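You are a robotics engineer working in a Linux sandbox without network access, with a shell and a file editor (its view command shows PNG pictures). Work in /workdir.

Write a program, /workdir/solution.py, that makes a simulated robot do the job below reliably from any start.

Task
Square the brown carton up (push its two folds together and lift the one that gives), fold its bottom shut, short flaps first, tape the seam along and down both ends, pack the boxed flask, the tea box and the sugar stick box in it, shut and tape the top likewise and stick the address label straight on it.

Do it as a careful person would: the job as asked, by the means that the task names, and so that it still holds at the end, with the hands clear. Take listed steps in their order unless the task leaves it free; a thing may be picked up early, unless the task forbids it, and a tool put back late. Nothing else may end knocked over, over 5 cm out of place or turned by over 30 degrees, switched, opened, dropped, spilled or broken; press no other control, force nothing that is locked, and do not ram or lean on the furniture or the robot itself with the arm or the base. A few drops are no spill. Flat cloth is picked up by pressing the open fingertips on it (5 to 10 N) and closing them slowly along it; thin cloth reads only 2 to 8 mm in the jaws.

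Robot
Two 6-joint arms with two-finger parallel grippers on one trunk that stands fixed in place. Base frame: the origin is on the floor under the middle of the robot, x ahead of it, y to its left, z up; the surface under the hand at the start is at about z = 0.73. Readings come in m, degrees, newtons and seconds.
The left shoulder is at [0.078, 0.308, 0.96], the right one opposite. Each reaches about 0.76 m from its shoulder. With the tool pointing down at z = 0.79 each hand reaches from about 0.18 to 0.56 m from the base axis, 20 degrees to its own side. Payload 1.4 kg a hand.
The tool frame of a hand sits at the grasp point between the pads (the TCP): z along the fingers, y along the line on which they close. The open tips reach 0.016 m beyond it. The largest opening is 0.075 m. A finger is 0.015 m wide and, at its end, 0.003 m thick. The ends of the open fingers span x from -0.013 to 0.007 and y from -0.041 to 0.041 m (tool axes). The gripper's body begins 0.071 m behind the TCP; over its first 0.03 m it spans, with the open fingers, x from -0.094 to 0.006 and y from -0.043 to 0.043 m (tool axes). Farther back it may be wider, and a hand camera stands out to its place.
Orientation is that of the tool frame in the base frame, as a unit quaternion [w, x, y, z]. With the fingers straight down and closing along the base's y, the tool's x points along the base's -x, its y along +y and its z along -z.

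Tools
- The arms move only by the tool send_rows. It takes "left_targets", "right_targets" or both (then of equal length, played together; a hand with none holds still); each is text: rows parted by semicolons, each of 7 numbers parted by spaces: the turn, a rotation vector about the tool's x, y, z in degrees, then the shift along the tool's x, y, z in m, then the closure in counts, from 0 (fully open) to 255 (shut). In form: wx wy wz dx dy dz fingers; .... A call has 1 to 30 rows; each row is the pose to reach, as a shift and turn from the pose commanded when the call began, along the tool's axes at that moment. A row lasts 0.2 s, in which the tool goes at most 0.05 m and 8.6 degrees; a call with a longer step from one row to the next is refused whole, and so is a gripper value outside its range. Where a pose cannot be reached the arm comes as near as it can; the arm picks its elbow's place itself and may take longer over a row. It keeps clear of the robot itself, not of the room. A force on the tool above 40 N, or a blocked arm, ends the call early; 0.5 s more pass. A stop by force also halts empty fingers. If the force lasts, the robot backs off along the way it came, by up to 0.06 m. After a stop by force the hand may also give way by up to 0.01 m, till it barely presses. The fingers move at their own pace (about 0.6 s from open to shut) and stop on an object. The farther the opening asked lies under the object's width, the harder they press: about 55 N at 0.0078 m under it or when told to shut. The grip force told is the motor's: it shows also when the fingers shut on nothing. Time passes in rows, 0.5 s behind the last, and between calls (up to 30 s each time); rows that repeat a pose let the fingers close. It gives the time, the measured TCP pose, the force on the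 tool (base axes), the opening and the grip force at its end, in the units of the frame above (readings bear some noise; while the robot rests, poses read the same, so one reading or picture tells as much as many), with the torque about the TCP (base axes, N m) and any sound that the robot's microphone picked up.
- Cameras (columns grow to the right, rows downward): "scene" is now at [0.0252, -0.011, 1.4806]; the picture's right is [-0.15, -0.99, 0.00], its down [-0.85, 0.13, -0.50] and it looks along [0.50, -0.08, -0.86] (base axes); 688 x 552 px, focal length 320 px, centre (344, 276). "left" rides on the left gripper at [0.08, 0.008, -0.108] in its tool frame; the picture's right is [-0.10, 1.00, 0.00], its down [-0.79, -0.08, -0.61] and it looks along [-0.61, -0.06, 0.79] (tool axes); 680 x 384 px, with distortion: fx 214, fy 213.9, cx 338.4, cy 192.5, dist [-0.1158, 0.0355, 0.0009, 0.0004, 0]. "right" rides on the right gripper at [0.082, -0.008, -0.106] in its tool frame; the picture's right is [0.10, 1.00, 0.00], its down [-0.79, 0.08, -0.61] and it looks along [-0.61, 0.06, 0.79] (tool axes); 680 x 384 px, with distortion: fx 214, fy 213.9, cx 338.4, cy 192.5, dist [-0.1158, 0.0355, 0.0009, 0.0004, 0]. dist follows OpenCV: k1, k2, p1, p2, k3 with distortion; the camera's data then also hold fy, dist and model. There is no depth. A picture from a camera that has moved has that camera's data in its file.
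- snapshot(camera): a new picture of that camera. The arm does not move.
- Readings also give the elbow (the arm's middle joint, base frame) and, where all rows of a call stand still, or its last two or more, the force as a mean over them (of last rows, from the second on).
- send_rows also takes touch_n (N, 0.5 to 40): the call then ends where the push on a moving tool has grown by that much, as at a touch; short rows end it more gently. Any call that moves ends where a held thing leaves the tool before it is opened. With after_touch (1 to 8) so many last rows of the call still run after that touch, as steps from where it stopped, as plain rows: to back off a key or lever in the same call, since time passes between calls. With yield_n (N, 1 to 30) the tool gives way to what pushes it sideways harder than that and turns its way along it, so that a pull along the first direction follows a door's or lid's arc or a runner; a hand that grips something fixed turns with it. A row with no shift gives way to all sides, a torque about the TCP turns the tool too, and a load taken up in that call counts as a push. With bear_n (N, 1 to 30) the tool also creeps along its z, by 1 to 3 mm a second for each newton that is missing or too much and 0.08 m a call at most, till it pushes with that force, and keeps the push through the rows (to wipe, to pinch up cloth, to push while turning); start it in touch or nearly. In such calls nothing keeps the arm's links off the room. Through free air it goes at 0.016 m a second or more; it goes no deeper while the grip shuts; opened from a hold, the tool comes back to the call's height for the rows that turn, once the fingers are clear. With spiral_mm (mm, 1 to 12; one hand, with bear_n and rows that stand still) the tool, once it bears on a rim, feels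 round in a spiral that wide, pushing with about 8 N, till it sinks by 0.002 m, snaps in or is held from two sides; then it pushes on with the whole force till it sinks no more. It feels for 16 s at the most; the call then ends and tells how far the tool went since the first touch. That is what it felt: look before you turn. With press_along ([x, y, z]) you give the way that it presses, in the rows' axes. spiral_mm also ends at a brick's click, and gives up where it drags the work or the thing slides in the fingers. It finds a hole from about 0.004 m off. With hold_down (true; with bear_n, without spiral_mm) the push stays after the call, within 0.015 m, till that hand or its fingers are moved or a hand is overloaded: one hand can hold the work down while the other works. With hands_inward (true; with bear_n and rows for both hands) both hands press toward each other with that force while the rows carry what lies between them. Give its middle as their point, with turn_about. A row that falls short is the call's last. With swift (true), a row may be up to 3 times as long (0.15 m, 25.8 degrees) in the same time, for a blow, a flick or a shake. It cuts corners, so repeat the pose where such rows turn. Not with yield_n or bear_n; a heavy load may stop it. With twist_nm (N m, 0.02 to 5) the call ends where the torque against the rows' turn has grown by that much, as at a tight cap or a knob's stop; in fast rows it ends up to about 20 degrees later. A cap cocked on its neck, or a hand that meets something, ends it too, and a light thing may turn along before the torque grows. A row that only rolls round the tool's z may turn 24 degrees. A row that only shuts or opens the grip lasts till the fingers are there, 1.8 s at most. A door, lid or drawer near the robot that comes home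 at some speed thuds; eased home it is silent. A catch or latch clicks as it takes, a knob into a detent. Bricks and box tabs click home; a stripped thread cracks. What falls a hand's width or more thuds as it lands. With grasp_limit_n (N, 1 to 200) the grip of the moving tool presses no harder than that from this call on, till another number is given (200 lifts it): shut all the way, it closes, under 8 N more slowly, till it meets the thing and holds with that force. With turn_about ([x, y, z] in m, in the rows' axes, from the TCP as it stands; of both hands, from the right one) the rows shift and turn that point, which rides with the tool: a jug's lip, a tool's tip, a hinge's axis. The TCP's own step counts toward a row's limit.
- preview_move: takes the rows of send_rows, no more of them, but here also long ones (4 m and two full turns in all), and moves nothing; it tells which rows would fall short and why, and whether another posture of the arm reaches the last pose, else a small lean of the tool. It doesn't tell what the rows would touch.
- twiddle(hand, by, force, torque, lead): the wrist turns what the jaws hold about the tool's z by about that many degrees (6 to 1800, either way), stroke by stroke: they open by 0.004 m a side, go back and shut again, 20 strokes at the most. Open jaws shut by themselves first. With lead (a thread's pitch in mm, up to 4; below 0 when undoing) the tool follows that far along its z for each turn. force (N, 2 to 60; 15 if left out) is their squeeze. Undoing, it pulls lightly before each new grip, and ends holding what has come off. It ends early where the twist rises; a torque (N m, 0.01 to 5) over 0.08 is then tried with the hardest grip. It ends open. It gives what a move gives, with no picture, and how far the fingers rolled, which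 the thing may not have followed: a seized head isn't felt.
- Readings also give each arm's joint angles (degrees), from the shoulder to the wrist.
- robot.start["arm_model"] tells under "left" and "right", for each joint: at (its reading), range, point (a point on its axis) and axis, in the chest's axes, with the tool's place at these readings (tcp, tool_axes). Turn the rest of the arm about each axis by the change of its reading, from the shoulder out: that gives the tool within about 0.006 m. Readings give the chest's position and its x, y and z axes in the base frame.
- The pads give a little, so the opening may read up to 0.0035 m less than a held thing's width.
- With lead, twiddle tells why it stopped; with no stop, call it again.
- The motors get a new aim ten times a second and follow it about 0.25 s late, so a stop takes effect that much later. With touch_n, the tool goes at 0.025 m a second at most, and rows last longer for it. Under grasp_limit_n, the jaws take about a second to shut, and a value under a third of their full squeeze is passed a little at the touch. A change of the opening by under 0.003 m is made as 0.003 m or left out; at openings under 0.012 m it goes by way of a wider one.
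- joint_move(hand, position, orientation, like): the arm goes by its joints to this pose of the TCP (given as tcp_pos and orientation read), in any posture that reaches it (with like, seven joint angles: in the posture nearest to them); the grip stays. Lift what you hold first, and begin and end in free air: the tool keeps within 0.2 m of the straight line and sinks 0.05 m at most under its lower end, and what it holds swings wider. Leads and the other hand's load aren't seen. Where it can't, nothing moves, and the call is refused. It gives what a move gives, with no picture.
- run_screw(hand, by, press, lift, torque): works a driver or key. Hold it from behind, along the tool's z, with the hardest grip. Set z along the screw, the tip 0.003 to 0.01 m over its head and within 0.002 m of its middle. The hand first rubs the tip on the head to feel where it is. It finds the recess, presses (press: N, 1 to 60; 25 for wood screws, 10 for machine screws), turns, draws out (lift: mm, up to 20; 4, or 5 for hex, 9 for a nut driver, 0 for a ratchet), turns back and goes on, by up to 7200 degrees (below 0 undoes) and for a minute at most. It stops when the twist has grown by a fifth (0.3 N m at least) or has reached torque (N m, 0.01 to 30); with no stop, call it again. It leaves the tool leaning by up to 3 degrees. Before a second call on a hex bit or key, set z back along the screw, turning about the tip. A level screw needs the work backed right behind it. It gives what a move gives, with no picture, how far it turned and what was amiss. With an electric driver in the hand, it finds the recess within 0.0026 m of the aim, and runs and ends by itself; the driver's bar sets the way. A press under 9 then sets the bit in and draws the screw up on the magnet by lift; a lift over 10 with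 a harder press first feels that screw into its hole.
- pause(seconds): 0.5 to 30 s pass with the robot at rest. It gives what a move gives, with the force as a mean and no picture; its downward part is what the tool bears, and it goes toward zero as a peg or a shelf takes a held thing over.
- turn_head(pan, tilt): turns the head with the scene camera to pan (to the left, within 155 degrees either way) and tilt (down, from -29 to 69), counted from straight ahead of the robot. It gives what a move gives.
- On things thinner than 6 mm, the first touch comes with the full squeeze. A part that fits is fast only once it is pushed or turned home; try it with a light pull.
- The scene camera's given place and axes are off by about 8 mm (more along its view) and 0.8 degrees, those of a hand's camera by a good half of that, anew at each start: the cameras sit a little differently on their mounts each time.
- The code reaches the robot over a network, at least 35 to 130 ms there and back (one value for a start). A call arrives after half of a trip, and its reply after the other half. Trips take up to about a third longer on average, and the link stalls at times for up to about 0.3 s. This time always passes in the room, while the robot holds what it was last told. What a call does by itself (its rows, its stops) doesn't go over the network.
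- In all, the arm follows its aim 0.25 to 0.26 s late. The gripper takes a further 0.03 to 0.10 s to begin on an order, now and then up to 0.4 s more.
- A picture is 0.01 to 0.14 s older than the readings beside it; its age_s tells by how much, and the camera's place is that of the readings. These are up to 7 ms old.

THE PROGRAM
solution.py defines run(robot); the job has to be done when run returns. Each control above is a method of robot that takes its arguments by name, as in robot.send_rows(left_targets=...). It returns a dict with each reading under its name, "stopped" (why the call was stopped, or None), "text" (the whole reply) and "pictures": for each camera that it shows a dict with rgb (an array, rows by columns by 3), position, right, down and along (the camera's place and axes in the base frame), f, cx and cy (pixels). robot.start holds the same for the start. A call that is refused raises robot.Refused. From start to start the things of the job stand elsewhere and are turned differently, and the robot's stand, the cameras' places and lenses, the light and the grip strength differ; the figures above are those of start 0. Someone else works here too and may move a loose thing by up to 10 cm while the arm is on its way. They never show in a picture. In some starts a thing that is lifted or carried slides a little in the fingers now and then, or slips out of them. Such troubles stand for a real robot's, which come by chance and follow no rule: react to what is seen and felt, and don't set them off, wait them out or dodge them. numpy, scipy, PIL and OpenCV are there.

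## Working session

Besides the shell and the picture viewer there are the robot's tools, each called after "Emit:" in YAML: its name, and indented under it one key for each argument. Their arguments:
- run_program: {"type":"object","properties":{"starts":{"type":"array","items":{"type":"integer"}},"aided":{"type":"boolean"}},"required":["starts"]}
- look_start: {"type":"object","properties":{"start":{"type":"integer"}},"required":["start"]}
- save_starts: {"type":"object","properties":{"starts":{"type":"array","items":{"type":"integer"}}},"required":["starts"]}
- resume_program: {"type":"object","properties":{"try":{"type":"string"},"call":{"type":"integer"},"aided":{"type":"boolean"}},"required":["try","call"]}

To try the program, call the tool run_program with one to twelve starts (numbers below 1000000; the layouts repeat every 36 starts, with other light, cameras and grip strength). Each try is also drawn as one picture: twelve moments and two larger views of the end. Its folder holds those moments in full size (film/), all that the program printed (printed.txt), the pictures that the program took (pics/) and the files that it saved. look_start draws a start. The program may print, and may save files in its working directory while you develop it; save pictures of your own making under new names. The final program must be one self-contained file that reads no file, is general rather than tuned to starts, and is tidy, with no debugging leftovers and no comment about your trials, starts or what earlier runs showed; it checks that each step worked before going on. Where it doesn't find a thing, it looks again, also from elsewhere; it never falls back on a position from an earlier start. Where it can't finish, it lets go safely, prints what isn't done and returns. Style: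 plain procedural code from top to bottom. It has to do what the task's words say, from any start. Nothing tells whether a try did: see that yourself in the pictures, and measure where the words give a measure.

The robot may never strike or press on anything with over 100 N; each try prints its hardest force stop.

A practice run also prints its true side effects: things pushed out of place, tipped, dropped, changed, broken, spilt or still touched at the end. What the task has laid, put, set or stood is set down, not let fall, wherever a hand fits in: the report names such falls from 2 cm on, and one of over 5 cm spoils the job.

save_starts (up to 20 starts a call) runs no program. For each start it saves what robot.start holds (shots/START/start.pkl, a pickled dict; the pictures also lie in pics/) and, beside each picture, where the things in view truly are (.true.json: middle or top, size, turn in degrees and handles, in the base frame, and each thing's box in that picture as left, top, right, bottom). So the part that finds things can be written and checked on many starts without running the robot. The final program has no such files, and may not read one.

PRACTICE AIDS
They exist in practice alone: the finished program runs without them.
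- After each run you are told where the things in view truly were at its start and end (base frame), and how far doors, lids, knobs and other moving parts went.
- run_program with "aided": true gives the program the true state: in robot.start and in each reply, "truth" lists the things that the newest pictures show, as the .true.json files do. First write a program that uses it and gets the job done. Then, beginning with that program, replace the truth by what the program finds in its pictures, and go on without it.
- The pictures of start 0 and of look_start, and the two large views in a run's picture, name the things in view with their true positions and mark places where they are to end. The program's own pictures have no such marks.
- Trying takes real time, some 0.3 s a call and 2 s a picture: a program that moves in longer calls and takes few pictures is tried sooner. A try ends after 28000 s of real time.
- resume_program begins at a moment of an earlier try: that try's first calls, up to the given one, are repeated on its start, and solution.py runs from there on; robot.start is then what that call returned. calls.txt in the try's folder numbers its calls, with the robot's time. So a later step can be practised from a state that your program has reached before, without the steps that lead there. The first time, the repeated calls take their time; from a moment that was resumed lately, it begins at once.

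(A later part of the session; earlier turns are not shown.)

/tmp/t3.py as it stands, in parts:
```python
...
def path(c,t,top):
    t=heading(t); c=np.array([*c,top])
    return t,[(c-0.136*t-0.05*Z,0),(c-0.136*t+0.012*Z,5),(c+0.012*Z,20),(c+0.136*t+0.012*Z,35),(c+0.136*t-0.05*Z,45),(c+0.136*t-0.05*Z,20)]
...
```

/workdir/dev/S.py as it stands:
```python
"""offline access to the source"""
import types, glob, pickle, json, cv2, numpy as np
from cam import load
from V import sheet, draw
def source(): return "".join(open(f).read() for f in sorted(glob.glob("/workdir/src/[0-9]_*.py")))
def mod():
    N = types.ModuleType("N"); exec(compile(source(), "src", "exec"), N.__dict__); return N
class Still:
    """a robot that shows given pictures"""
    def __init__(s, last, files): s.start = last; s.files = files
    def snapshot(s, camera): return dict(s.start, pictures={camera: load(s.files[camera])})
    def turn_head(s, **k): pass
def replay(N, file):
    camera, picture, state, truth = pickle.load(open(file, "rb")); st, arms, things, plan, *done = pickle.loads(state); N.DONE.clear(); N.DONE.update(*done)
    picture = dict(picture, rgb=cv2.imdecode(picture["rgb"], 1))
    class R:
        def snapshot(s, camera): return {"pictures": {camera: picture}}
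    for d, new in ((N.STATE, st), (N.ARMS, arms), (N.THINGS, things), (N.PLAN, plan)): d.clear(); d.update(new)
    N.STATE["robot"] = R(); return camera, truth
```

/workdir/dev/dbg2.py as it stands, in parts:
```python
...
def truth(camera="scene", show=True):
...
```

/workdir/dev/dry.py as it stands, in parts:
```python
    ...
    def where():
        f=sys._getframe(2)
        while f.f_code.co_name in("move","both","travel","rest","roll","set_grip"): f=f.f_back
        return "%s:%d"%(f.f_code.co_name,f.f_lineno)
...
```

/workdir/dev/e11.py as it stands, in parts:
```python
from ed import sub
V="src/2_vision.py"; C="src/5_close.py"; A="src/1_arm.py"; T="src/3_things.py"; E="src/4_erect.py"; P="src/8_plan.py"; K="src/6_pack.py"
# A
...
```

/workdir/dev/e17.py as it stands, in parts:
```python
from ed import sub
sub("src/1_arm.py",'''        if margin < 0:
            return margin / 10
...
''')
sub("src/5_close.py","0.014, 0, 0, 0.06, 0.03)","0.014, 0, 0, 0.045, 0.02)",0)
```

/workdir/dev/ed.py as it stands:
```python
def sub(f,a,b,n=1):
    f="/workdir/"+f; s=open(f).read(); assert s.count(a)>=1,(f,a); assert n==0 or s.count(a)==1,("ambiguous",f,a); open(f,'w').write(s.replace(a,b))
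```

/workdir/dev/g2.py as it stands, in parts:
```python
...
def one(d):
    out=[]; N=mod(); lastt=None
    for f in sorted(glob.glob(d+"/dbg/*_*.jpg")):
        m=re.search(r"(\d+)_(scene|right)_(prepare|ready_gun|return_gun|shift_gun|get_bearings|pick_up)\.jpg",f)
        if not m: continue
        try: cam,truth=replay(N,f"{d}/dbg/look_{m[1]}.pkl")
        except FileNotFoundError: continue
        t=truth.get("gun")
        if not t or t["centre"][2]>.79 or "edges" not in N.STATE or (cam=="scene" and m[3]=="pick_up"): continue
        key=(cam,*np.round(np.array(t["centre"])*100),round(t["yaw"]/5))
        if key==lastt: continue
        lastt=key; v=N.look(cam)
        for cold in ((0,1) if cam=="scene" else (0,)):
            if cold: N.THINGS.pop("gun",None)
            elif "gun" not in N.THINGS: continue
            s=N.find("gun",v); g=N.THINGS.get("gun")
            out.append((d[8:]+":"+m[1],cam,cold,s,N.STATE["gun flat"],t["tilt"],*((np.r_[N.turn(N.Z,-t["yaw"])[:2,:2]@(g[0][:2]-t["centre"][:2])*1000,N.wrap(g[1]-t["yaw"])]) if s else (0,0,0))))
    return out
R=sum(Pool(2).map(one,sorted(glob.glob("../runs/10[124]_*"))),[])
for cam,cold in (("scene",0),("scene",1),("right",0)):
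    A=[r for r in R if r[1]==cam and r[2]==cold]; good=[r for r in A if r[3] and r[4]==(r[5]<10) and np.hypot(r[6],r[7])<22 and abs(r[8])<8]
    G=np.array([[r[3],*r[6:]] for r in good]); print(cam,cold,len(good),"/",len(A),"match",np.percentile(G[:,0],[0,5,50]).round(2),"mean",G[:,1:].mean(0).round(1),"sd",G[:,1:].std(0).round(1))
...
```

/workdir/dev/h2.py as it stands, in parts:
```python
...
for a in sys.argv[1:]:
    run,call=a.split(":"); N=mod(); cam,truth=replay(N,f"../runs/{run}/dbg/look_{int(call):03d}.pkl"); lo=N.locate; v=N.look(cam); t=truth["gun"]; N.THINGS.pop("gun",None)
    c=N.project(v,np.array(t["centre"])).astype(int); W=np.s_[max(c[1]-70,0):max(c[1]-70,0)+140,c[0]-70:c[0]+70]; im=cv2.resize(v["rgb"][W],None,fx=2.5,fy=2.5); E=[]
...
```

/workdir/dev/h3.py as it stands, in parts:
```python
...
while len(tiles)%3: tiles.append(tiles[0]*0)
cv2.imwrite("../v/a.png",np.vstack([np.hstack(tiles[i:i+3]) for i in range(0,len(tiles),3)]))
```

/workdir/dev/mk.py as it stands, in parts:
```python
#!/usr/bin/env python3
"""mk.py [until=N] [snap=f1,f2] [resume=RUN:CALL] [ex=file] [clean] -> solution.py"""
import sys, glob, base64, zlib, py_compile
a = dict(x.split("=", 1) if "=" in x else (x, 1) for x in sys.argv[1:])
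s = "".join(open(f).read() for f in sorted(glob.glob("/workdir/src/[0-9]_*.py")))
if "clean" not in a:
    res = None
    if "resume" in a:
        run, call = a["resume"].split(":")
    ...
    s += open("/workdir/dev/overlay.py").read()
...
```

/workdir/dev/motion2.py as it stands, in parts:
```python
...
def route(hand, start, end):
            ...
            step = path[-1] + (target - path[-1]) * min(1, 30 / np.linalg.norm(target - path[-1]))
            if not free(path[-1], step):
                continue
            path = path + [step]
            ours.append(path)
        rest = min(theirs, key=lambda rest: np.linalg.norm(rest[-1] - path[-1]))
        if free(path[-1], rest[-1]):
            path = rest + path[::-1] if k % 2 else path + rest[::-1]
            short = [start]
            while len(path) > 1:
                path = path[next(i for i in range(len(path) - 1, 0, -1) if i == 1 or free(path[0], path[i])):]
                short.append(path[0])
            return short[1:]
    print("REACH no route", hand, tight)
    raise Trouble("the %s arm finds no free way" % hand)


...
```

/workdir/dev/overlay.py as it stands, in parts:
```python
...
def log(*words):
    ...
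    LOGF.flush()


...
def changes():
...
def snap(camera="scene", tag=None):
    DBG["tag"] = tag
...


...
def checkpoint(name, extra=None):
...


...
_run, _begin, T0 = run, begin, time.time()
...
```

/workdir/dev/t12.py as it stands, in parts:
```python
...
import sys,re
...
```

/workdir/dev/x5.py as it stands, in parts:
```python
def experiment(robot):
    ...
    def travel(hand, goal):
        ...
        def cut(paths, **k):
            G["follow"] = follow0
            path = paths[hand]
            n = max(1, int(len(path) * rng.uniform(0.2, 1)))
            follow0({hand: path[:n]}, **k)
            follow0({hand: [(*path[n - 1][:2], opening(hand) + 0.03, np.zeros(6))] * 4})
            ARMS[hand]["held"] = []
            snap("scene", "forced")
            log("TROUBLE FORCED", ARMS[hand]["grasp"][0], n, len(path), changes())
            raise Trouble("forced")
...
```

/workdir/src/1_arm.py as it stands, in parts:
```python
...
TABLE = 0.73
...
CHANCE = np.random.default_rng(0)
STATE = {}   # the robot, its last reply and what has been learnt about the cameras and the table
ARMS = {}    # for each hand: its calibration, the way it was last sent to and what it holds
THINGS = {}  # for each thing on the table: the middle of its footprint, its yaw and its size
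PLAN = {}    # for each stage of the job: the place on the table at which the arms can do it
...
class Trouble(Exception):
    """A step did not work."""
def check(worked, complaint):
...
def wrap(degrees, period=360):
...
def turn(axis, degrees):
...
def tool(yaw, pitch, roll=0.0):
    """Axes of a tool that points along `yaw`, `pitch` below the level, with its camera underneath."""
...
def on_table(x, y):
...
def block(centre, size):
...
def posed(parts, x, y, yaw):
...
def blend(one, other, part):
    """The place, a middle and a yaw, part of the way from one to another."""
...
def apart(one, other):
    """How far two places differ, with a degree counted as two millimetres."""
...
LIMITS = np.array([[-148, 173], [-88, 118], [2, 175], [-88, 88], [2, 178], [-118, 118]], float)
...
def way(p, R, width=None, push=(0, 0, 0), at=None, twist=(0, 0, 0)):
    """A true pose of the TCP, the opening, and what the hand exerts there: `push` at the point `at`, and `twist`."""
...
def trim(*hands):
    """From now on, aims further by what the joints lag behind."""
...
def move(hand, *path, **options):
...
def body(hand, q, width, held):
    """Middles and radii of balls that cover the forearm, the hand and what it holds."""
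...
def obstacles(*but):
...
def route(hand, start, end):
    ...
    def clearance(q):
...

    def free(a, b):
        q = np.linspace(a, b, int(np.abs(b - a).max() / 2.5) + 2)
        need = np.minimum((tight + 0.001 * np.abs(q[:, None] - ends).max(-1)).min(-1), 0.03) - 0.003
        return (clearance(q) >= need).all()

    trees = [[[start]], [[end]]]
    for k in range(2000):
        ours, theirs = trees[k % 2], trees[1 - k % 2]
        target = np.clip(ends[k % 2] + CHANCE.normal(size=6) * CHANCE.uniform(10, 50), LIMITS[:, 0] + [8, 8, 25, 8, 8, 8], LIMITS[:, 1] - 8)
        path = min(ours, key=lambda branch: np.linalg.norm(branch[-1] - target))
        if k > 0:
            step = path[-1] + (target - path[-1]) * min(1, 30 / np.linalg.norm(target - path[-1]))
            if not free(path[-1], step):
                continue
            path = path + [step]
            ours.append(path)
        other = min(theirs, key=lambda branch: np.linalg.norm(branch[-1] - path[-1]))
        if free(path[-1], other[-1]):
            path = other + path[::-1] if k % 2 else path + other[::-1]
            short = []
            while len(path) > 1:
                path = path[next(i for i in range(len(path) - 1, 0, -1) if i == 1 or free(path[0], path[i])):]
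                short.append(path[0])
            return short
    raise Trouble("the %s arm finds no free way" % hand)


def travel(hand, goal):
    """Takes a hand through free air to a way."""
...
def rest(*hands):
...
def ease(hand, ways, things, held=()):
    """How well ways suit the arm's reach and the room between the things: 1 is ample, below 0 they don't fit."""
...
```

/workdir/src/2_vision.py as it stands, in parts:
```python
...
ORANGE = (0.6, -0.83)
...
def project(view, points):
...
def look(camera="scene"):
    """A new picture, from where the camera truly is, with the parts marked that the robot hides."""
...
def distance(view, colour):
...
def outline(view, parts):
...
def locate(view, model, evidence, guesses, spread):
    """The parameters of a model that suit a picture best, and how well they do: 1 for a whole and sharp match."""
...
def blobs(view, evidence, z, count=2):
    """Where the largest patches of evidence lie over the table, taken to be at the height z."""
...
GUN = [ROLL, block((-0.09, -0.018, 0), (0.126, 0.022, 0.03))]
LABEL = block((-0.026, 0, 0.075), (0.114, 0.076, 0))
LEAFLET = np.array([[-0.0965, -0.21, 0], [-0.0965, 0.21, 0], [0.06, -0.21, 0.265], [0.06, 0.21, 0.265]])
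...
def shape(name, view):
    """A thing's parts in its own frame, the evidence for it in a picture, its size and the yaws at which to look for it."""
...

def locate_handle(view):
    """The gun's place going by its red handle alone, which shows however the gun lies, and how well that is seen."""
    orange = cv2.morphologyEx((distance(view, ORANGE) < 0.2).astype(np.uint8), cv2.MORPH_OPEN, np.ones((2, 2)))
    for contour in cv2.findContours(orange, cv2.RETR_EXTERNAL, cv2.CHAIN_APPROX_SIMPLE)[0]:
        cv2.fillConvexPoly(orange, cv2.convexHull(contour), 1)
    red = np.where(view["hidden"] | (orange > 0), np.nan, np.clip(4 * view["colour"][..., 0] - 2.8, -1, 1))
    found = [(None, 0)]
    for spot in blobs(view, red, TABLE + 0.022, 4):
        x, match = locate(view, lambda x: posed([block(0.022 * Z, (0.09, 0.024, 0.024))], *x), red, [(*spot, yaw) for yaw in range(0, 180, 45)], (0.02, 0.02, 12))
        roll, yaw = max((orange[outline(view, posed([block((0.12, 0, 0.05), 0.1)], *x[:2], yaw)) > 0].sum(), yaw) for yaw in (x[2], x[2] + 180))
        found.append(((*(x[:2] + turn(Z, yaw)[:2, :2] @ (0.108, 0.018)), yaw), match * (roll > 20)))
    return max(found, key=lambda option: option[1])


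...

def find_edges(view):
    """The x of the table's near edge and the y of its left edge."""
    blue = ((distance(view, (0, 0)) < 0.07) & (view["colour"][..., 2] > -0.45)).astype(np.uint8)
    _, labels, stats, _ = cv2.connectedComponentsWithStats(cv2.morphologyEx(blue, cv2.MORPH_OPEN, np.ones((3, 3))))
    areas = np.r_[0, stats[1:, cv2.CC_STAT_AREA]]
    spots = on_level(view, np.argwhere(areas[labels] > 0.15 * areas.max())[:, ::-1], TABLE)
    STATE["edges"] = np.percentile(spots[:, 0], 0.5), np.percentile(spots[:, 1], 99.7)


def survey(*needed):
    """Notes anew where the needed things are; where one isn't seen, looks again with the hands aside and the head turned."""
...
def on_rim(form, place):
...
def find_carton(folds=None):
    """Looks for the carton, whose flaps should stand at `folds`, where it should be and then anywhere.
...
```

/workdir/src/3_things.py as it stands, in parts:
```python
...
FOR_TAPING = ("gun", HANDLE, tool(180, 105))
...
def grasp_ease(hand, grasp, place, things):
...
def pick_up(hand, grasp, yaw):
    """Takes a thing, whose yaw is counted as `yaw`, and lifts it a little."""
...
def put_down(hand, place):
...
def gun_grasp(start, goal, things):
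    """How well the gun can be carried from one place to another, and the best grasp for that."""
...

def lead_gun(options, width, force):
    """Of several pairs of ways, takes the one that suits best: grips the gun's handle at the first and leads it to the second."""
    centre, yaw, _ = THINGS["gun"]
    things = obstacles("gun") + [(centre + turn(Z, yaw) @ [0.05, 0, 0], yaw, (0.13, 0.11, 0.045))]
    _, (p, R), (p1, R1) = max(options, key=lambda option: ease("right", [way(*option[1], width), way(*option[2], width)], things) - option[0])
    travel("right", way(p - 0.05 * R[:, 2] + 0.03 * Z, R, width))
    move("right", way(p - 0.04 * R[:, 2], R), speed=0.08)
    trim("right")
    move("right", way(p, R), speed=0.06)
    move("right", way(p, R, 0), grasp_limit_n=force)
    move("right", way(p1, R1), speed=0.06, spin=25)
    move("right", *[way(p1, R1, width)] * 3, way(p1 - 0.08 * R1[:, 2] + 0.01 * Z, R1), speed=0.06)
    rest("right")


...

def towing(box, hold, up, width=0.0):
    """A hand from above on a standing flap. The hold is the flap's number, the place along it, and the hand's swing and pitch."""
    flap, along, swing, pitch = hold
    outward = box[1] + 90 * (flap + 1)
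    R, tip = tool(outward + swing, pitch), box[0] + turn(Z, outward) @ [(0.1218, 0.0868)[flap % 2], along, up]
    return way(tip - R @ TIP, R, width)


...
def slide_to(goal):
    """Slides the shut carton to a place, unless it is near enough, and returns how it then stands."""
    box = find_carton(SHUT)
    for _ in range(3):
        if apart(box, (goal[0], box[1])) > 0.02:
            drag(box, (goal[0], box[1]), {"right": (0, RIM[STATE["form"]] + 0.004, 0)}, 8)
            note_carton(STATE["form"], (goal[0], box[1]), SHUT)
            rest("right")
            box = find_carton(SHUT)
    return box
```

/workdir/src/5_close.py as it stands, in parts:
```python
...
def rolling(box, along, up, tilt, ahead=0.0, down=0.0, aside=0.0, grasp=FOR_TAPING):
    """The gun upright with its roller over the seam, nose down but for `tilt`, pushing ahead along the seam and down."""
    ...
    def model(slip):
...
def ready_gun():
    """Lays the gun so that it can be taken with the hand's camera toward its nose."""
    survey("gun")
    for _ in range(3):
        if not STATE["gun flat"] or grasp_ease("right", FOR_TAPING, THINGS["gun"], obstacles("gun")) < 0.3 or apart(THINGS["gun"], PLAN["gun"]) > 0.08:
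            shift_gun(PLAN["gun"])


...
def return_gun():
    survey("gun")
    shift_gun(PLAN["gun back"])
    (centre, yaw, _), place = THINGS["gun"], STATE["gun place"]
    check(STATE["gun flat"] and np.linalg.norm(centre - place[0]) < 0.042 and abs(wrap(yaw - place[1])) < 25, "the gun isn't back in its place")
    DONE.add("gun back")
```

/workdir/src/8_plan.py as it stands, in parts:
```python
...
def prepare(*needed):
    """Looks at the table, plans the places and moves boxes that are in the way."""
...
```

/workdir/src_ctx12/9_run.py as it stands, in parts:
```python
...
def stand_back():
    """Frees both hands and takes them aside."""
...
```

```bash
cd /workdir/dev; export OMP_NUM_THREADS=1 OPENBLAS_NUM_THREADS=1; cp -r ../src ../src_ctx15; cat ed.py; python3 - <<'E'
from ed import sub
f="src/2_vision.py"
s=open("../"+f).read()
a=s.index("def locate_handle(view):"); b=s.index("def find_edges(view):")
s=s[:a]+'''def gun_frame(x, roll, droop):
    """The middle and the axes of the gun where it rests on the table, rolled about its length and with its tail drooping."""
    axes = turn(Z, x[2]) @ turn(Y, -droop) @ turn(X, roll)
    return on_table(*x[:2]) - (np.vstack([*GUN, NOSE, SIDE_PLATE]) @ axes[2]).min() * Z, axes


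def locate_gun(view, warm):
    """Looks for the gun, however it lies, wherever there is something as red as its handle. Returns its place, the match and its roll."""
    orange = cv2.morphologyEx((distance(view, ORANGE) < 0.2).astype(np.uint8), cv2.MORPH_OPEN, np.ones((2, 2)))
    for contour in cv2.findContours(orange, cv2.RETR_EXTERNAL, cv2.CHAIN_APPROX_SIMPLE)[0]:
        cv2.fillConvexPoly(orange, cv2.convexHull(contour), 1)
    red, found = (view["colour"][..., 0] > 0.7) & (orange == 0), [(None, 0, 0)]
    for roll, droop in DROOP.items():
        middle, axes = gun_frame((0, 0, 0), roll, droop)
        *parts, plate, handle = [middle - TABLE * Z + part @ axes.T for part in (*GUN, SIDE_PLATE, np.array([-0.1, -0.018, 0]))]
        for spot in blobs(view, red, TABLE + handle[2], 4):
            guesses = [(*(spot - (turn(Z, yaw) @ handle)[:2]), yaw) for yaw in range(0, 360, 10)]
            x = max(guesses, key=lambda guess: np.nansum(warm[outline(view, posed(parts, *guess)) > 0]))
            middle, axes = gun_frame(x, roll, droop)
            covered = cv2.dilate(outline(view, posed([plate], *x)), np.ones((5, 5))) * ((view["position"] - middle) @ axes[:, 2] < 0)
            evidence = np.where((covered > 0) & (warm < 0), np.nan, warm)
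            found.append((*locate(view, lambda x: posed(parts, *x), evidence, [x], (0.02, 0.02, 12)), roll))
    return max(found, key=lambda option: option[1] + 0.04 * (option[2] == 0))


def find(name, view):
    """Looks for a thing near where it was, then anywhere on the table, and notes its place. Returns how well it is seen, or 0."""
    parts, evidence, size, yaws = shape(name, view)

    def near(guesses):
        return (*locate(view, lambda x: posed(parts, *x), evidence, guesses, (0.02, 0.02, 12)), 0) if guesses else (None, 0, 0)

    found = [near([(*THINGS[name][0][:2], THINGS[name][1])] if name in THINGS else [])]
    if name == "gun" and found[0][1] < 0.68:
        found.append(locate_gun(view, evidence))
    if max(match for _, match, _ in found) < 0.6:
        found.append(near([(*spot, yaw) for spot in blobs(view, evidence, TABLE + size[2] / 2) for yaw in yaws]))
    x, match, roll = max(found, key=lambda option: option[1] + 0.04 * (option[2] == 0))
    if match < 0.5:
        return 0
    THINGS[name] = (on_table(*x[:2]), wrap(x[2]), (0.307, 0.125, 0.11) if roll % 180 else size)
    if name == "gun":
        STATE["gun roll"] = roll
    return match


'''+s[b:]
open("../"+f,"w").write(s)
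sub(f,'''LABEL = block(''','''NOSE = block((0.1415, -0.0505, 0), (0.024, 0.024, 0.05))
SIDE_PLATE = np.array([[x, y, -0.029] for x, y in ((-0.045, 0.021), (-0.045, -0.028), (0.15, -0.06), (0.15, -0.04), (0.065, 0.02))])
DROOP = {0: 0, 90: 6, 180: 4, 270: 22}  # how far the gun's tail droops, by its roll about its length; at 0 it lies on its side plate
LABEL = block(''')
E
sed -i 's/N.STATE\["gun flat"\]/N.STATE.get("gun roll")/; s/r\[4\]==(r\[5\]<10)/abs(r[4]-r[5])<12/; s/10\[124\]_/10[1245]_/' g2.py; time python3 g2.py
```

```text
def sub(f,a,b,n=1):
    f="/workdir/"+f; s=open(f).read(); assert s.count(a)>=1,(f,a); assert n==0 or s.count(a)==1,("ambiguous",f,a); open(f,'w').write(s.replace(a,b))
scene 0 86 / 87 match [0.75 0.77 0.79] mean [0.5 3.3 2.1] sd [1.6 2.8 0.9]
    105_start9:431 0.00 None 176 [0 0 0]
scene 1 111 / 112 match [0.67 0.77 0.79] mean [0.8 3.1 2. ] sd [1.9 2.9 1. ]
    105_start9:431 0.00 None 176 [0 0 0]
right 0 96 / 99 match [0.68 0.71 0.76] mean [1.3 3.2 1. ] sd [6.7 2.9 0.9]
    102_start30:143 0.65 180 0 [ 6. -6. 21.]
    102_start30:462 0.63 0 0 [ 1. 20.  8.]
    104_start19:402 0.73 0 0 [-1.  0. 12.]
real	0m26.622s
user	0m46.573s
sys	0m2.525s
```

```bash
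cd /workdir/dev; export OMP_NUM_THREADS=1 OPENBLAS_NUM_THREADS=1; cat > h5.py <<'E'
from S import *
import sys,time
for a in sys.argv[1:]:
    run,call=a.split(":"); N=mod(); cam,truth=replay(N,f"../runs/{run}/dbg/look_{int(call):03d}.pkl"); v=N.look(cam); t=truth["gun"]; D=dict(N.DROOP); out=""
    t0=time.time()
    for r in D:
        N.DROOP={r:D[r]}; x,m,_=N.locate_gun(v,N.shape("gun",v)[1])
        out+=" | %d %.2f"%(r,m)+(" %s %.0f"%(((x[:2]-t["centre"][:2])*1000).round(),N.wrap(x[2]-t["yaw"])) if m else "")
    print(a,t["tilt"],out,"%.1fs"%(time.time()-t0),"hidden %.2f"%v["hidden"][N.outline(v,[N.block(t["centre"],0.1)])>0].mean())
E
python3 h5.py 105_start13:489 105_start19:448 105_start9:246 105_start9:431 105_start9:455 105_start9:468 102_start34:462 102_start34:464
```

```text
105_start13:489 176  | 0 0.29 [-4. 18.] -20 | 90 0.50 [-20.  26.] -12 | 180 0.84 [-5. -3.] 1 | 270 0.23 [12. 50.] 0 0.2s hidden 0.00
105_start19:448 174  | 0 0.25 [ 7. 24.] -24 | 90 0.64 [-21.  34.] -11 | 180 0.67 [3. 2.] -1 | 270 0.38 [-8. 28.] -8 0.2s hidden 0.00
105_start9:246 176  | 0 0.33 [3. 7.] -19 | 90 0.52 [-10.  16.] -8 | 180 0.80 [ 1. -3.] 2 | 270 0.31 [ 1. 20.] -7 0.2s hidden 0.00
105_start9:431 176  | 0 0.20 [18. 12.] -27 | 90 0.28 [-35. -47.] 18 | 180 0.48 [15. -2.] -4 | 270 0.28 [ 4. 16.] -7 0.2s hidden 0.00
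105_start9:455 176  | 0 0.30 [ 6. 11.] -22 | 90 0.54 [-7. 24.] -11 | 180 0.77 [ 1. -1.] 0 | 270 0.34 [ 2. 19.] -8 0.2s hidden 0.00
105_start9:468 175  | 0 0.14 [ 694. -273.] -159 | 90 0.53 [-10.  30.] -11 | 180 0.75 [ 1. -3.] 1 | 270 0.33 [ 5. 17.] -10 0.2s hidden 0.00
102_start34:462 90  | 0 0.51 [ 23. -16.] -30 | 90 0.85 [-6.  8.] 3 | 180 0.58 [ 26. -21.] -10 | 270 0.44 [17.  2.] -10 0.3s hidden 0.00
102_start34:464 90  | 0 0.51 [ 23. -16.] -30 | 90 0.84 [-6.  9.] 3 | 180 0.58 [ 26. -19.] -9 | 270 0.45 [12. -5.] -10 0.4s hidden 0.00
```

```bash
cd /workdir/dev; export OMP_NUM_THREADS=1 OPENBLAS_NUM_THREADS=1; rm -f ../v/a.png; cat > h2.py <<'E'
from S import *
import sys
ims=[]
for a in sys.argv[1:]:
    run,call=a.split(":"); N=mod(); cam,truth=replay(N,f"../runs/{run}/dbg/look_{int(call):03d}.pkl"); lo=N.locate; v=N.look(cam); t=truth["gun"]; N.THINGS.pop("gun",None)
    c=N.project(v,np.array(t["centre"])).astype(int); W=np.s_[max(c[1]-60,0):max(c[1]-60,0)+120,c[0]-60:c[0]+60]; im=cv2.resize(v["rgb"][W],None,fx=2.5,fy=2.5); E=[]
    def locate(view,model,ev,g,*r):
        x,m=lo(view,model,ev,g,*r); E.append((m,ev,N.outline(view,model(x)))); return x,m
    N.locate=locate; print(N.find("gun",v),N.STATE.get("gun roll"),t["centre"],t["yaw"]); m,ev,o=max(E,key=lambda e:e[0]); ev=ev[W]
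    cv2.drawContours(im,cv2.findContours(cv2.resize(o[W],None,fx=2.5,fy=2.5,interpolation=0),cv2.RETR_LIST,1)[0],-1,(0,255,255),1)
    ims+=[im,cv2.resize(np.dstack([np.where(np.isnan(ev),128,(ev>0)*255),np.where(np.isnan(ev),0,(ev+1)*127),np.where(np.isnan(ev),128,0)]).astype(np.uint8),None,fx=2.5,fy=2.5)]
cv2.imwrite("../v/a.png",np.hstack(ims)[:,:,::-1])
E
python3 h2.py 105_start19:448 105_start9:431
```

```text
0.6686873480595983 180 [0.538, -0.558, 0.758] 126.0
0 None [0.392, -0.474, 0.757] 107.0
```

View /workdir/v/a.png

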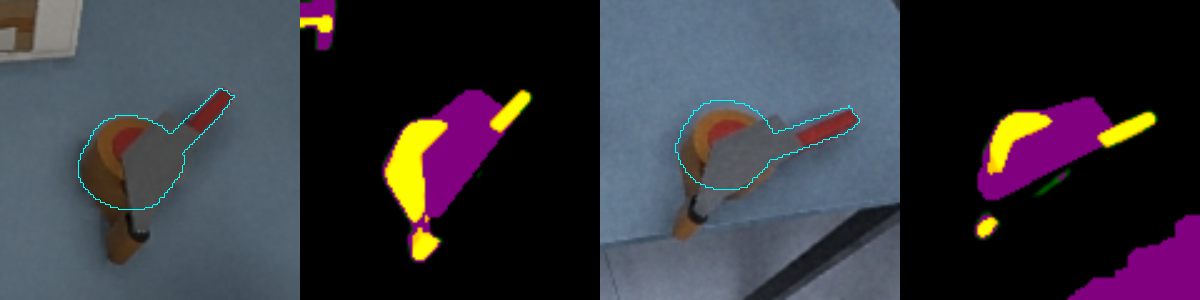

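```bash
cd /workdir/dev; export OMP_NUM_THREADS=1 OPENBLAS_NUM_THREADS=1; python3 - <<'E'
from ed import sub
sub("src/2_vision.py",'''            middle, axes = gun_frame(x, roll, droop)
            covered = cv2.dilate(outline(view, posed([plate], *x)), np.ones((5, 5))) * ((view["position"] - middle) @ axes[:, 2] < 0)
            evidence = np.where((covered > 0) & (warm < 0), np.nan, warm)
            found.append((*locate(view, lambda x: posed(parts, *x), evidence, [x], (0.02, 0.02, 12)), roll))
''','''            for _ in range(3):
                middle, axes = gun_frame(x, roll, droop)
                covered = cv2.dilate(outline(view, posed([plate], *x)), np.ones((5, 5))) * ((view["position"] - middle) @ axes[:, 2] < 0)
                x, match = locate(view, lambda x: posed(parts, *x), np.where((covered > 0) & (warm < 0), np.nan, warm), [x], (0.02, 0.02, 12))
                found.append((x, match, roll))
''')
sub("src/2_vision.py","np.array([-0.1, -0.018, 0])","np.array([-0.106, -0.018, 0])")
E
python3 h5.py 105_start13:489 105_start19:448 105_start9:246 105_start9:431 105_start9:455 105_start9:468 102_start34:462 | cut -c1-150
```

```text
105_start13:489 176  | 0 0.31 [-6. 17.] -19 | 90 0.53 [-15.  25.] -13 | 180 0.85 [-5. -2.] 1 | 270 0.37 [-6. 24.] -10 0.4s hidden 0.00
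105_start19:448 174  | 0 0.35 [-6. 13.] -17 | 90 0.62 [-24.  39.] -11 | 180 0.86 [-7. -3.] 3 | 270 0.33 [10. 58.] 12 0.4s hidden 0.00
105_start9:246 176  | 0 0.36 [2. 1.] -19 | 90 0.53 [-8. 20.] -10 | 180 0.82 [-0. -3.] 2 | 270 0.32 [-0. 19.] -7 0.4s hidden 0.00
105_start9:431 176  | 0 0.20 [16. 13.] -26 | 90 0.48 [ 1. 15.] -6 | 180 0.74 [ 2. -3.] 1 | 270 0.29 [ 1. 20.] -7 0.4s hidden 0.00
105_start9:455 176  | 0 0.36 [3. 4.] -20 | 90 0.54 [-4. 21.] -12 | 180 0.82 [ 0. -2.] 1 | 270 0.33 [ 2. 21.] -9 0.4s hidden 0.00
105_start9:468 175  | 0 0.14 [ 694. -271.] -159 | 90 0.53 [-6. 26.] -12 | 180 0.85 [-4. -4.] 3 | 270 0.34 [ 0. 25.] -9 0.4s hidden 0.00
102_start34:462 90  | 0 0.51 [ 24. -16.] -30 | 90 0.84 [-2.  6.] 1 | 180 0.59 [ 25. -17.] -8 | 270 0.49 [4. 3.] -5 0.5s hidden 0.00
```

```bash
cd /workdir/dev; export OMP_NUM_THREADS=1 OPENBLAS_NUM_THREADS=1; python3 - <<'E'
from ed import sub
f="src/3_things.py"
s=open("../"+f).read()
a=s.index("def lead_gun("); b=s.index("def towing(")
s=s[:a]+'''def leading(hold, part, turned, tip, width=0.0):
    """The right hand on the handle of the gun, which is part of the way to its working place and tipped over by `tip`.
    The hold is the place along the handle, the end to which the hand points, and its pitch, swing and lean."""
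    (centre, yaw, _), roll, (back, end, pitch, swing, lean) = THINGS["gun"], STATE["gun roll"], hold
    grip = gun_frame((0, 0, 0), roll, DROOP[roll])[1].T @ turn(Z, swing) @ turn(X, lean) @ tool(end, pitch)
    x = *(centre + part * (PLAN["gun"][0] - centre))[:2], yaw + turned * wrap(PLAN["gun"][1] - yaw)
    middle, axes = gun_frame(x, roll - tip, DROOP[roll] * (1 - tip / 70))
    return way(middle + axes @ (-back, -0.018, 0) + 0.0002 * abs(lean) * Z, axes @ grip, width)


def lead_gun():
    """Draws the gun over the table toward its working place, and there tips it on to its next side unless it lies flat."""
    (centre, yaw, size), roll, things = THINGS["gun"], STATE["gun roll"], obstacles("gun")
    front = [(centre + turn(Z, yaw) @ [0.05, 0, 0], yaw, (0.13, 0.1, size[2] - 0.013))]
    strokes = [(part, turned, 0) for part in (1, 0.6, 0.3) for turned in (part, 0)] + [(1, 1, 70 if roll == 180 else 55)] * (roll > 0)
    best = -np.inf, None, None
    for hold in product((0.075, 0.1, 0.13), (0, 180), (42, 55, 70, 90, 105), (0, -25, 25), (0, -15, 15, -30, 30)):
        askew = abs(hold[3]) + abs(hold[4])
        reach = min(ease("right", [leading(hold, 0, 0, 0, 0.064)], things + front), 0.5)
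        for stroke in strokes:
            gain = 0.15 * (stroke[0] + stroke[1]) + stroke[2] / 200 - askew / 100 - hold[0]
            if reach + gain > best[0] and not (askew and stroke[2]):
                rating = min(reach, ease("right", [leading(hold, *stroke[:2], tip) for tip in (0, stroke[2])], things))
                best = max(best, (rating + gain, hold, stroke))
    rating, hold, (part, turned, tip) = best
    check(rating > -2, "the gun lies out of reach")
    p, R = leading(hold, 0, 0, 0)[:2]
    travel("right", way(p - 0.05 * R[:, 2] + 0.03 * Z, R, 0.064))
    move("right", way(p - 0.04 * R[:, 2], R), speed=0.08)
    trim("right")
    move("right", way(p, R), speed=0.06)
    move("right", way(p, R, 0), grasp_limit_n=10 if any(hold[3:]) else 200)
    steps = np.linspace(0.125, 1, 8)
    move("right", *[leading(hold, k * part, k * turned, 0) for k in steps], *[leading(hold, part, turned, k * tip) for k in steps], speed=0.06, spin=25)
    p, R = leading(hold, part, turned, tip)[:2]
    THINGS["gun"] = (*blend((centre, yaw), (PLAN["gun"][0], yaw + wrap(PLAN["gun"][1] - yaw) * turned / part), part), size)
    move("right", *[way(p, R, 0.058)] * 4, way(p - 0.07 * R[:, 2] + 0.01 * Z, R), speed=0.06)
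    rest("right")


def shift_gun(goal):
    """Carries the gun to a place. If it lies too far out or not on its side plate, that is put right first."""
    for _ in range(8):
        rating, grasp = gun_grasp(THINGS["gun"], goal, obstacles("gun"))
        if STATE["gun roll"] == 0 and (rating > 0.15 or apart(THINGS["gun"], PLAN["gun"]) < 0.05):
            pick_up("right", grasp, THINGS["gun"][1])
            put_down("right", goal)
            rest("right")
            survey("gun")
            return
        lead_gun()
        survey("gun")
    raise Trouble("the gun can't be laid flat within reach")


'''+s[b:]
open("../"+f,"w").write(s)
sub("src/5_close.py",'''if not STATE["gun flat"] or grasp_ease(''','''if STATE["gun roll"] or grasp_ease(''')
sub("src/5_close.py",'''check(STATE["gun flat"] and np''','''check(STATE["gun roll"] == 0 and np''')
sub("src/1_arm.py",'''    def free(a, b):
        q = np.linspace(a, b, int(np.abs(b - a).max() / 2.5) + 2)
        need = np.minimum((tight + 0.001 * np.abs(q[:, None] - ends).max(-1)).min(-1), 0.03) - 0.003
        return (clearance(q) >= need).all()

    trees = [[[start]], [[end]]]
    for k in range(2000):
        ours, theirs = trees[k % 2], trees[1 - k % 2]
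        target = np.clip(ends[k % 2] + CHANCE.normal(size=6) * CHANCE.uniform(10, 50), LIMITS[:, 0] + [8, 8, 25, 8, 8, 8], LIMITS[:, 1] - 8)
''','''    def free(a, b, margin=0.03):
        q = np.linspace(a, b, int(np.abs(b - a).max() / 2.5) + 2)
        need = np.minimum((tight + 0.001 * np.abs(q[:, None] - ends).max(-1)).min(-1), margin) - 0.003
        return (clearance(q) >= need).all()

    def scattered(q, by):
        return np.clip(q + CHANCE.normal(size=6) * by, LIMITS[:, 0] + [8, 8, 25, 8, 8, 8], LIMITS[:, 1] - 8)

    def length(a, b, c):
        middles = body(hand, np.vstack([np.linspace(a, b, 5), np.linspace(b, c, 5)]), 0, ARMS[hand]["held"])[0]
        return np.linalg.norm(np.diff(middles, axis=0), axis=-1).sum()

    def drawn_tight(path):
        for i in CHANCE.permutation(list(range(1, len(path) - 1)) * 150):
            a, b, c = path[i - 1:i + 2]
            q = scattered(b + ((a + c) / 2 - b) * CHANCE.uniform(0, 0.4), CHANCE.uniform(0, 8))
            if length(a, q, c) < length(a, b, c) and free(a, q, 0.04) and free(q, c, 0.04):
                path[i] = q
        return path[1:]

    trees = [[[start]], [[end]]]
    for k in range(2000):
        ours, theirs = trees[k % 2], trees[1 - k % 2]
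        target = scattered(ends[k % 2], CHANCE.uniform(10, 50))
''')
sub("src/1_arm.py",'''            short = []
''','''            short = [start]
''')
sub("src/1_arm.py","            return short\n","            return drawn_tight(short)\n")
E
time python3 t12.py 102_start25 105_start13 | sed 's/, /,/g' | grep rrt
```

```text
102_start25 193 rrt 3 len 0.47 roll [(43,-47,83),(45,-45,86),(50,-46,88),(57,-46,91),(62,-38,93),(65,-30,95),(67,-19,99)] low [4,7,9,9,9,10,13] room 0.020
102_start25 193 rrt 3 len 0.46 roll [(43,-47,83),(45,-44,86),(49,-44,86),(58,-43,89),(62,-37,91),(65,-29,95),(67,-19,99)] low [4,7,7,6,8,10,13] room 0.020
102_start25 385 rrt 3 len 0.43 roll [(43,-47,83),(46,-46,84),(52,-46,85),(60,-47,87),(63,-41,88),(66,-33,89),(68,-24,91)] low [4,5,6,5,4,4,5] room 0.014
102_start25 385 rrt 4 len 0.49 roll [(43,-47,83),(47,-43,87),(51,-38,91),(58,-35,95),(67,-28,103),(68,-26,97),(68,-24,91)] low [4,8,12,15,18,11,5] room 0.014
105_start13 218 rrt 3 len 0.45 roll [(43,-47,83),(46,-47,85),(51,-48,87),(58,-50,90),(62,-43,92),(65,-35,94),(67,-25,98)] low [4,6,8,8,9,10,12] room 0.019
105_start13 218 rrt 3 len 0.43 roll [(43,-47,83),(44,-45,86),(49,-47,86),(56,-48,89),(61,-42,91),(64,-34,94),(67,-25,98)] low [4,7,7,6,7,9,12] room 0.019
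105_start13 218 rrt 3 len 0.45 roll [(43,-47,83),(46,-47,85),(51,-48,87),(58,-50,90),(62,-43,92),(65,-35,94),(67,-25,98)] low [4,6,8,8,9,10,12] room 0.019
105_start13 218 rrt 3 len 0.43 roll [(43,-47,83),(44,-45,86),(49,-47,86),(56,-48,89),(61,-42,91),(64,-34,94),(67,-25,98)] low [4,7,7,6,7,9,12] room 0.019
real	0m3.403s
user	0m3.114s
sys	0m0.096s
```

```bash
cd /workdir/dev; export OMP_NUM_THREADS=1 OPENBLAS_NUM_THREADS=1; sed -i 's/opening(hand) + 0.03, np/min(opening(hand) + 0.03, WIDE), np/' x5.py; cat > x6.py <<'E'


def experiment(robot):
    """practice only: lets the gun go on purpose on its way to the carton, to exercise the recovery"""
    G = globals()
    rng = np.random.default_rng(int(abs(robot.start["left_tcp_pos"][0] * 1e6 + robot.start["right_tcp_pos"][1] * 1e5)))
    try:
        _run(robot)
    except Done:
        pass
    follow0 = G["follow"]
    prepare("gun")
    for k, part in enumerate((0.3, 0.5, 0.7, 0.85, 1, 0.6, None)):
        checkpoint("drill %d" % k)
        for _ in range(3):
            try:
                ready_gun()
                break
            except (Trouble, robot.Refused) as e:
                log("TROUBLE drill", e)
                stand_back()
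        else:
            return
        if part is None:
            return

        def cut(paths, **k):
            G["follow"] = follow0
            path = paths["right"]
            n = max(1, int(len(path) * part))
            follow0({"right": path[:n]}, **k)
            follow0({"right": [(*path[n - 1][:2], 0.06, np.zeros(6))] * 5})
            ARMS["right"]["held"] = []
            snap("scene", "forced")
            log("TROUBLE FORCED", n, len(path), changes())
            raise Trouble("forced")
        try:
            find_carton()
            pick_up("right", FOR_TAPING, THINGS["gun"][1])
            G["follow"] = cut
            travel("right", rolling(on_rim("bottom up" if k < 5 else "upright", PLAN["tape bottom up"]), -0.17, -0.04, 0))
        except Trouble:
            G["follow"] = follow0
            stand_back()
E
python3 mk.py tries=3 until=2 ex=x6.py snap=lead_gun
```

```text
(no output)
```

Emit:
run_program:
  starts: [1,3,6]
  aided: true

```text
start 1: the program ran to its end; ended at 376 s after 215 calls; force stops 0; side effects: none; picture: runs/106_start1/film.png
truly, at the start (base frame, m): boxed flask middle [0.322, 0.136, 0.757], turned -105.0 degrees; brown carton inside top [0.478, -0.108, 0.818], turned -110.0 degrees; tea box middle [0.488, 0.178, 0.751], turned 106.0 degrees; sugar stick box middle [0.444, 0.075, 0.747], turned 2.0 degrees; address label middle [0.582, 0.186, 0.805], turned -95.0 degrees; brown carton back bottom flap middle [0.374, -0.251, 0.742], turned to 0.0 degrees (shut 90.0, open 0.0); brown carton right bottom flap middle [0.366, -0.286, 0.735], turned to -0.0 degrees (shut 90.0, open 0.0); brown carton front bottom flap middle [0.432, -0.091, 0.732], turned to 0.0 degrees (shut 90.0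, open 0.0); brown carton back wall middle [0.462, -0.283, 0.742], turned to 178.0 degrees (shut 90.0, open 0.0); brown carton left bottom flap middle [0.448, -0.06, 0.739], turned to 0.0 degrees (shut 90.0, open 0.0); brown carton left wall middle [0.532, -0.09, 0.739], turned to 2.0 degrees (shut 90.0, open 0.0); brown carton back top flap middle [0.551, -0.315, 0.742], turned to 0.0 degrees (shut 90.0, open 0.0); brown carton front top flap middle [0.608, -0.155, 0.732], turned to 0.0 degrees (shut 90.0, open 0.0); brown carton left top flap middle [0.617, -0.121, 0.739], turned to 0.0 degrees (shut 90.0, open 0.0)
truly, at the end (base frame, m): brown carton middle [0.347, -0.15, 0.866], turned -84.0 degrees; boxed flask middle [0.393, 0.409, 0.757], turned -5.0 degrees; brown carton inside top [0.433, -0.141, 0.911], turned -84.0 degrees; tea box middle [0.603, 0.332, 0.751], turned 179.0 degrees; sugar stick box middle [0.335, 0.314, 0.747], turned -37.0 degrees; address label middle [0.582, 0.186, 0.805], turned -95.0 degrees; brown carton right bottom flap middle [0.445, -0.281, 0.956], turned to -0.1 degrees (shut 90.0, open 0.0); brown carton right wall middle [0.445, -0.281, 0.866], turned to 77.1 degrees (shut 90.0, open 0.0); brown carton right top flap middle [0.445, -0.281, 0.777], turned to 0.0 degrees (shut 90.0, open 0.0); brown carton front bottom flap middle [0.347, -0.15, 0.96], turned to 0.0 degrees (shut 90.0, open 0.0)
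truly, parts that move: brown carton back bottom flap turns from 90 (shut) to 0 (open) degrees: 0 at the start, -6.9 to 11.2 on the way, 1.5 at the end; brown carton right bottom flap turns from 90 (shut) to 0 (open) degrees: -0 at the start, -0.1 to -0 on the way, -0.1 at the end; brown carton front bottom flap turns from 90 (shut) to 0 (open) degrees: 0 at the start, 0 to 0 on the way, 0 at the end; brown carton back wall turns from 90 (shut) to 0 (open) degrees: 178 at the start, 76.7 to 178 on the way, 102.9 at the end; brown carton left bottom flap turns from 90 (shut) to 0 (open) degrees: 0 at the start, 0 to 0 on the way, 0 at the end; brown carton left wall turns from 90 (shut) to 0 (open) degrees: 2 at the start, 2 to 103.4 on the way, 77.1 at the end; brown carton back top flap turns from 90 (shut) to 0 (open) degrees: 0 at the start, 0 to 0 on the way, 0 at the end; brown carton front top flap turns from 90 (shut) to 0 (open) degrees: 0 at the start, 0 to 4.9 on the way, 1.7 at the end

start 3: the program ran to its end; ended at 885 s after 593 calls; force stops 0; side effects: none; picture: runs/106_start3/film.png
truly, at the start (base frame, m): brown carton middle [0.428, -0.198, 0.732], turned -96.0 degrees; boxed flask middle [0.322, 0.074, 0.757], turned -85.0 degrees; brown carton inside top [0.384, -0.193, 0.818], turned -96.0 degrees; tea box middle [0.37, 0.254, 0.751], turned 131.0 degrees; sugar stick box middle [0.48, 0.046, 0.747], turned 77.0 degrees; address label middle [0.587, 0.097, 0.805], turned -98.0 degrees; brown carton left bottom flap middle [0.342, -0.153, 0.739], turned to 0.0 degrees (shut 90.0, open 0.0); brown carton front bottom flap middle [0.335, -0.187, 0.732], turned to 0.0 degrees (shut 90.0, open 0.0); brown carton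 left wall middle [0.432, -0.163, 0.739], turned to 2.0 degrees (shut 90.0, open 0.0); brown carton back bottom flap middle [0.316, -0.356, 0.742], turned to 0.0 degrees (shut 90.0, open 0.0); brown carton left top flap middle [0.521, -0.173, 0.739], turned to 0.0 degrees (shut 90.0, open 0.0); brown carton back wall middle [0.409, -0.367, 0.742], turned to 178.0 degrees (shut 90.0, open 0.0); brown carton front top flap middle [0.521, -0.208, 0.732], turned to 0.0 degrees (shut 90.0, open 0.0); brown carton back top flap middle [0.503, -0.377, 0.742], turned to 0.0 degrees (shut 90.0, open 0.0)
truly, at the end (base frame, m): brown carton middle [0.385, -0.133, 0.866], turned -84.0 degrees; boxed flask middle [0.507, 0.331, 0.757], turned -3.0 degrees; brown carton inside top [0.471, -0.124, 0.911], turned -84.0 degrees; tea box middle [0.323, 0.318, 0.751], turned 131.0 degrees; sugar stick box middle [0.423, 0.201, 0.747], turned -163.0 degrees; address label middle [0.587, 0.097, 0.805], turned -98.0 degrees; red tape gun middle [0.464, -0.517, 0.757], turned 68.0 degrees; brown carton right bottom flap middle [0.484, -0.261, 0.956], turned to -0.0 degrees (shut 90.0, open 0.0); brown carton right wall middle [0.484, -0.261, 0.866], turned to 79.5 degrees (shut 90.0, open 0.0)
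truly, parts that move: brown carton left bottom flap turns from 90 (shut) to 0 (open) degrees: 0 at the start, 0 to 0 on the way, 0 at the end; brown carton front bottom flap turns from 90 (shut) to 0 (open) degrees: 0 at the start, 0 to 0 on the way, 0 at the end; brown carton left wall turns from 90 (shut) to 0 (open) degrees: 2 at the start, 2 to 104.6 on the way, 79.5 at the end; brown carton back bottom flap turns from 90 (shut) to 0 (open) degrees: 0 at the start, -6.8 to 10.3 on the way, 1.5 at the end; brown carton left top flap turns from 90 (shut) to 0 (open) degrees: 0 at the start, 0 to 0 on the way, 0 at the end; brown carton back wall turns from 90 (shut) to 0 (open) degrees: 178 at the start, 75.4 to 178 on the way, 100.5 at the end; brown carton front top flap turns from 90 (shut) to 0 (open) degrees: 0 at the start, 0 to 4.8 on the way, 2.1 at the end; brown carton back top flap turns from 90 (shut) to 0 (open) degrees: 0 at the start, 0 to 0 on the way, 0 at the end

start 6: the program ran to its end; ended at 284 s after 182 calls; force stops 2, the hardest at 49 N; side effects: none; picture: runs/106_start6/film.png
truly, at the start (base frame, m): brown carton middle [0.516, -0.155, 0.732], turned -93.0 degrees; boxed flask middle [0.447, 0.199, 0.757], turned -94.0 degrees; brown carton inside top [0.472, -0.153, 0.818], turned -93.0 degrees; tea box middle [0.618, 0.25, 0.751], turned -66.0 degrees; sugar stick box middle [0.577, 0.067, 0.747], turned -2.0 degrees; address label middle [0.692, 0.1, 0.805], turned -84.0 degrees; brown carton left bottom flap middle [0.428, -0.116, 0.739], turned to 0.0 degrees (shut 90.0, open 0.0); brown carton front bottom flap middle [0.422, -0.15, 0.732], turned to 0.0 degrees (shut 90.0, open 0.0); brown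 carton left wall middle [0.518, -0.12, 0.739], turned to 2.0 degrees (shut 90.0, open 0.0); brown carton back bottom flap middle [0.414, -0.32, 0.742], turned to 0.0 degrees (shut 90.0, open 0.0); brown carton back wall middle [0.507, -0.325, 0.742], turned to 178.0 degrees (shut 90.0, open 0.0); brown carton left top flap middle [0.608, -0.125, 0.739], turned to 0.0 degrees (shut 90.0, open 0.0); brown carton back top flap middle [0.601, -0.33, 0.742], turned to 0.0 degrees (shut 90.0, open 0.0)
truly, at the end (base frame, m): brown carton middle [0.364, -0.145, 0.866], turned -84.0 degrees; boxed flask middle [0.449, 0.237, 0.757], turned -85.0 degrees; brown carton inside top [0.451, -0.136, 0.911], turned -84.0 degrees; tea box middle [0.618, 0.25, 0.751], turned -66.0 degrees; sugar stick box middle [0.533, 0.362, 0.747], turned -48.0 degrees; address label middle [0.692, 0.1, 0.805], turned -84.0 degrees; red tape gun middle [0.446, -0.46, 0.777], turned 37.0 degrees; brown carton right bottom flap middle [0.463, -0.278, 0.956], turned to -0.2 degrees (shut 90.0, open 0.0); brown carton right wall middle [0.463, -0.277, 0.866], turned to 76.5 degrees (shut 90.0, open 0.0); brown carton front bottom flap middle [0.364, -0.145, 0.96], turned to 0.0 degrees (shut 90.0, open 0.0); brown carton right top flap middle [0.463, -0.277, 0.777], turned to 0.1 degrees (shut 90.0, open 0.0)
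truly, parts that move: brown carton left bottom flap turns from 90 (shut) to 0 (open) degrees: 0 at the start, 0 to 0 on the way, 0 at the end; brown carton front bottom flap turns from 90 (shut) to 0 (open) degrees: 0 at the start, 0 to 0 on the way, 0 at the end; brown carton left wall turns from 90 (shut) to 0 (open) degrees: 2 at the start, 2 to 107 on the way, 76.5 at the end; brown carton back bottom flap turns from 90 (shut) to 0 (open) degrees: 0 at the start, -9.5 to 11.2 on the way, 1.4 at the end; brown carton back wall turns from 90 (shut) to 0 (open) degrees: 178 at the start, 73 to 178 on the way, 103.5 at the end; brown carton left top flap turns from 90 (shut) to 0 (open) degrees: 0 at the start, 0 to 0 on the way, 0 at the end; brown carton back top flap turns from 90 (shut) to 0 (open) degrees: 0 at the start, 0 to 0.1 on the way, 0.1 at the end; brown carton front top flap turns from 90 (shut) to 0 (open) degrees: 0 at the start, 0 to 4.9 on the way, 1.3 at the end
```

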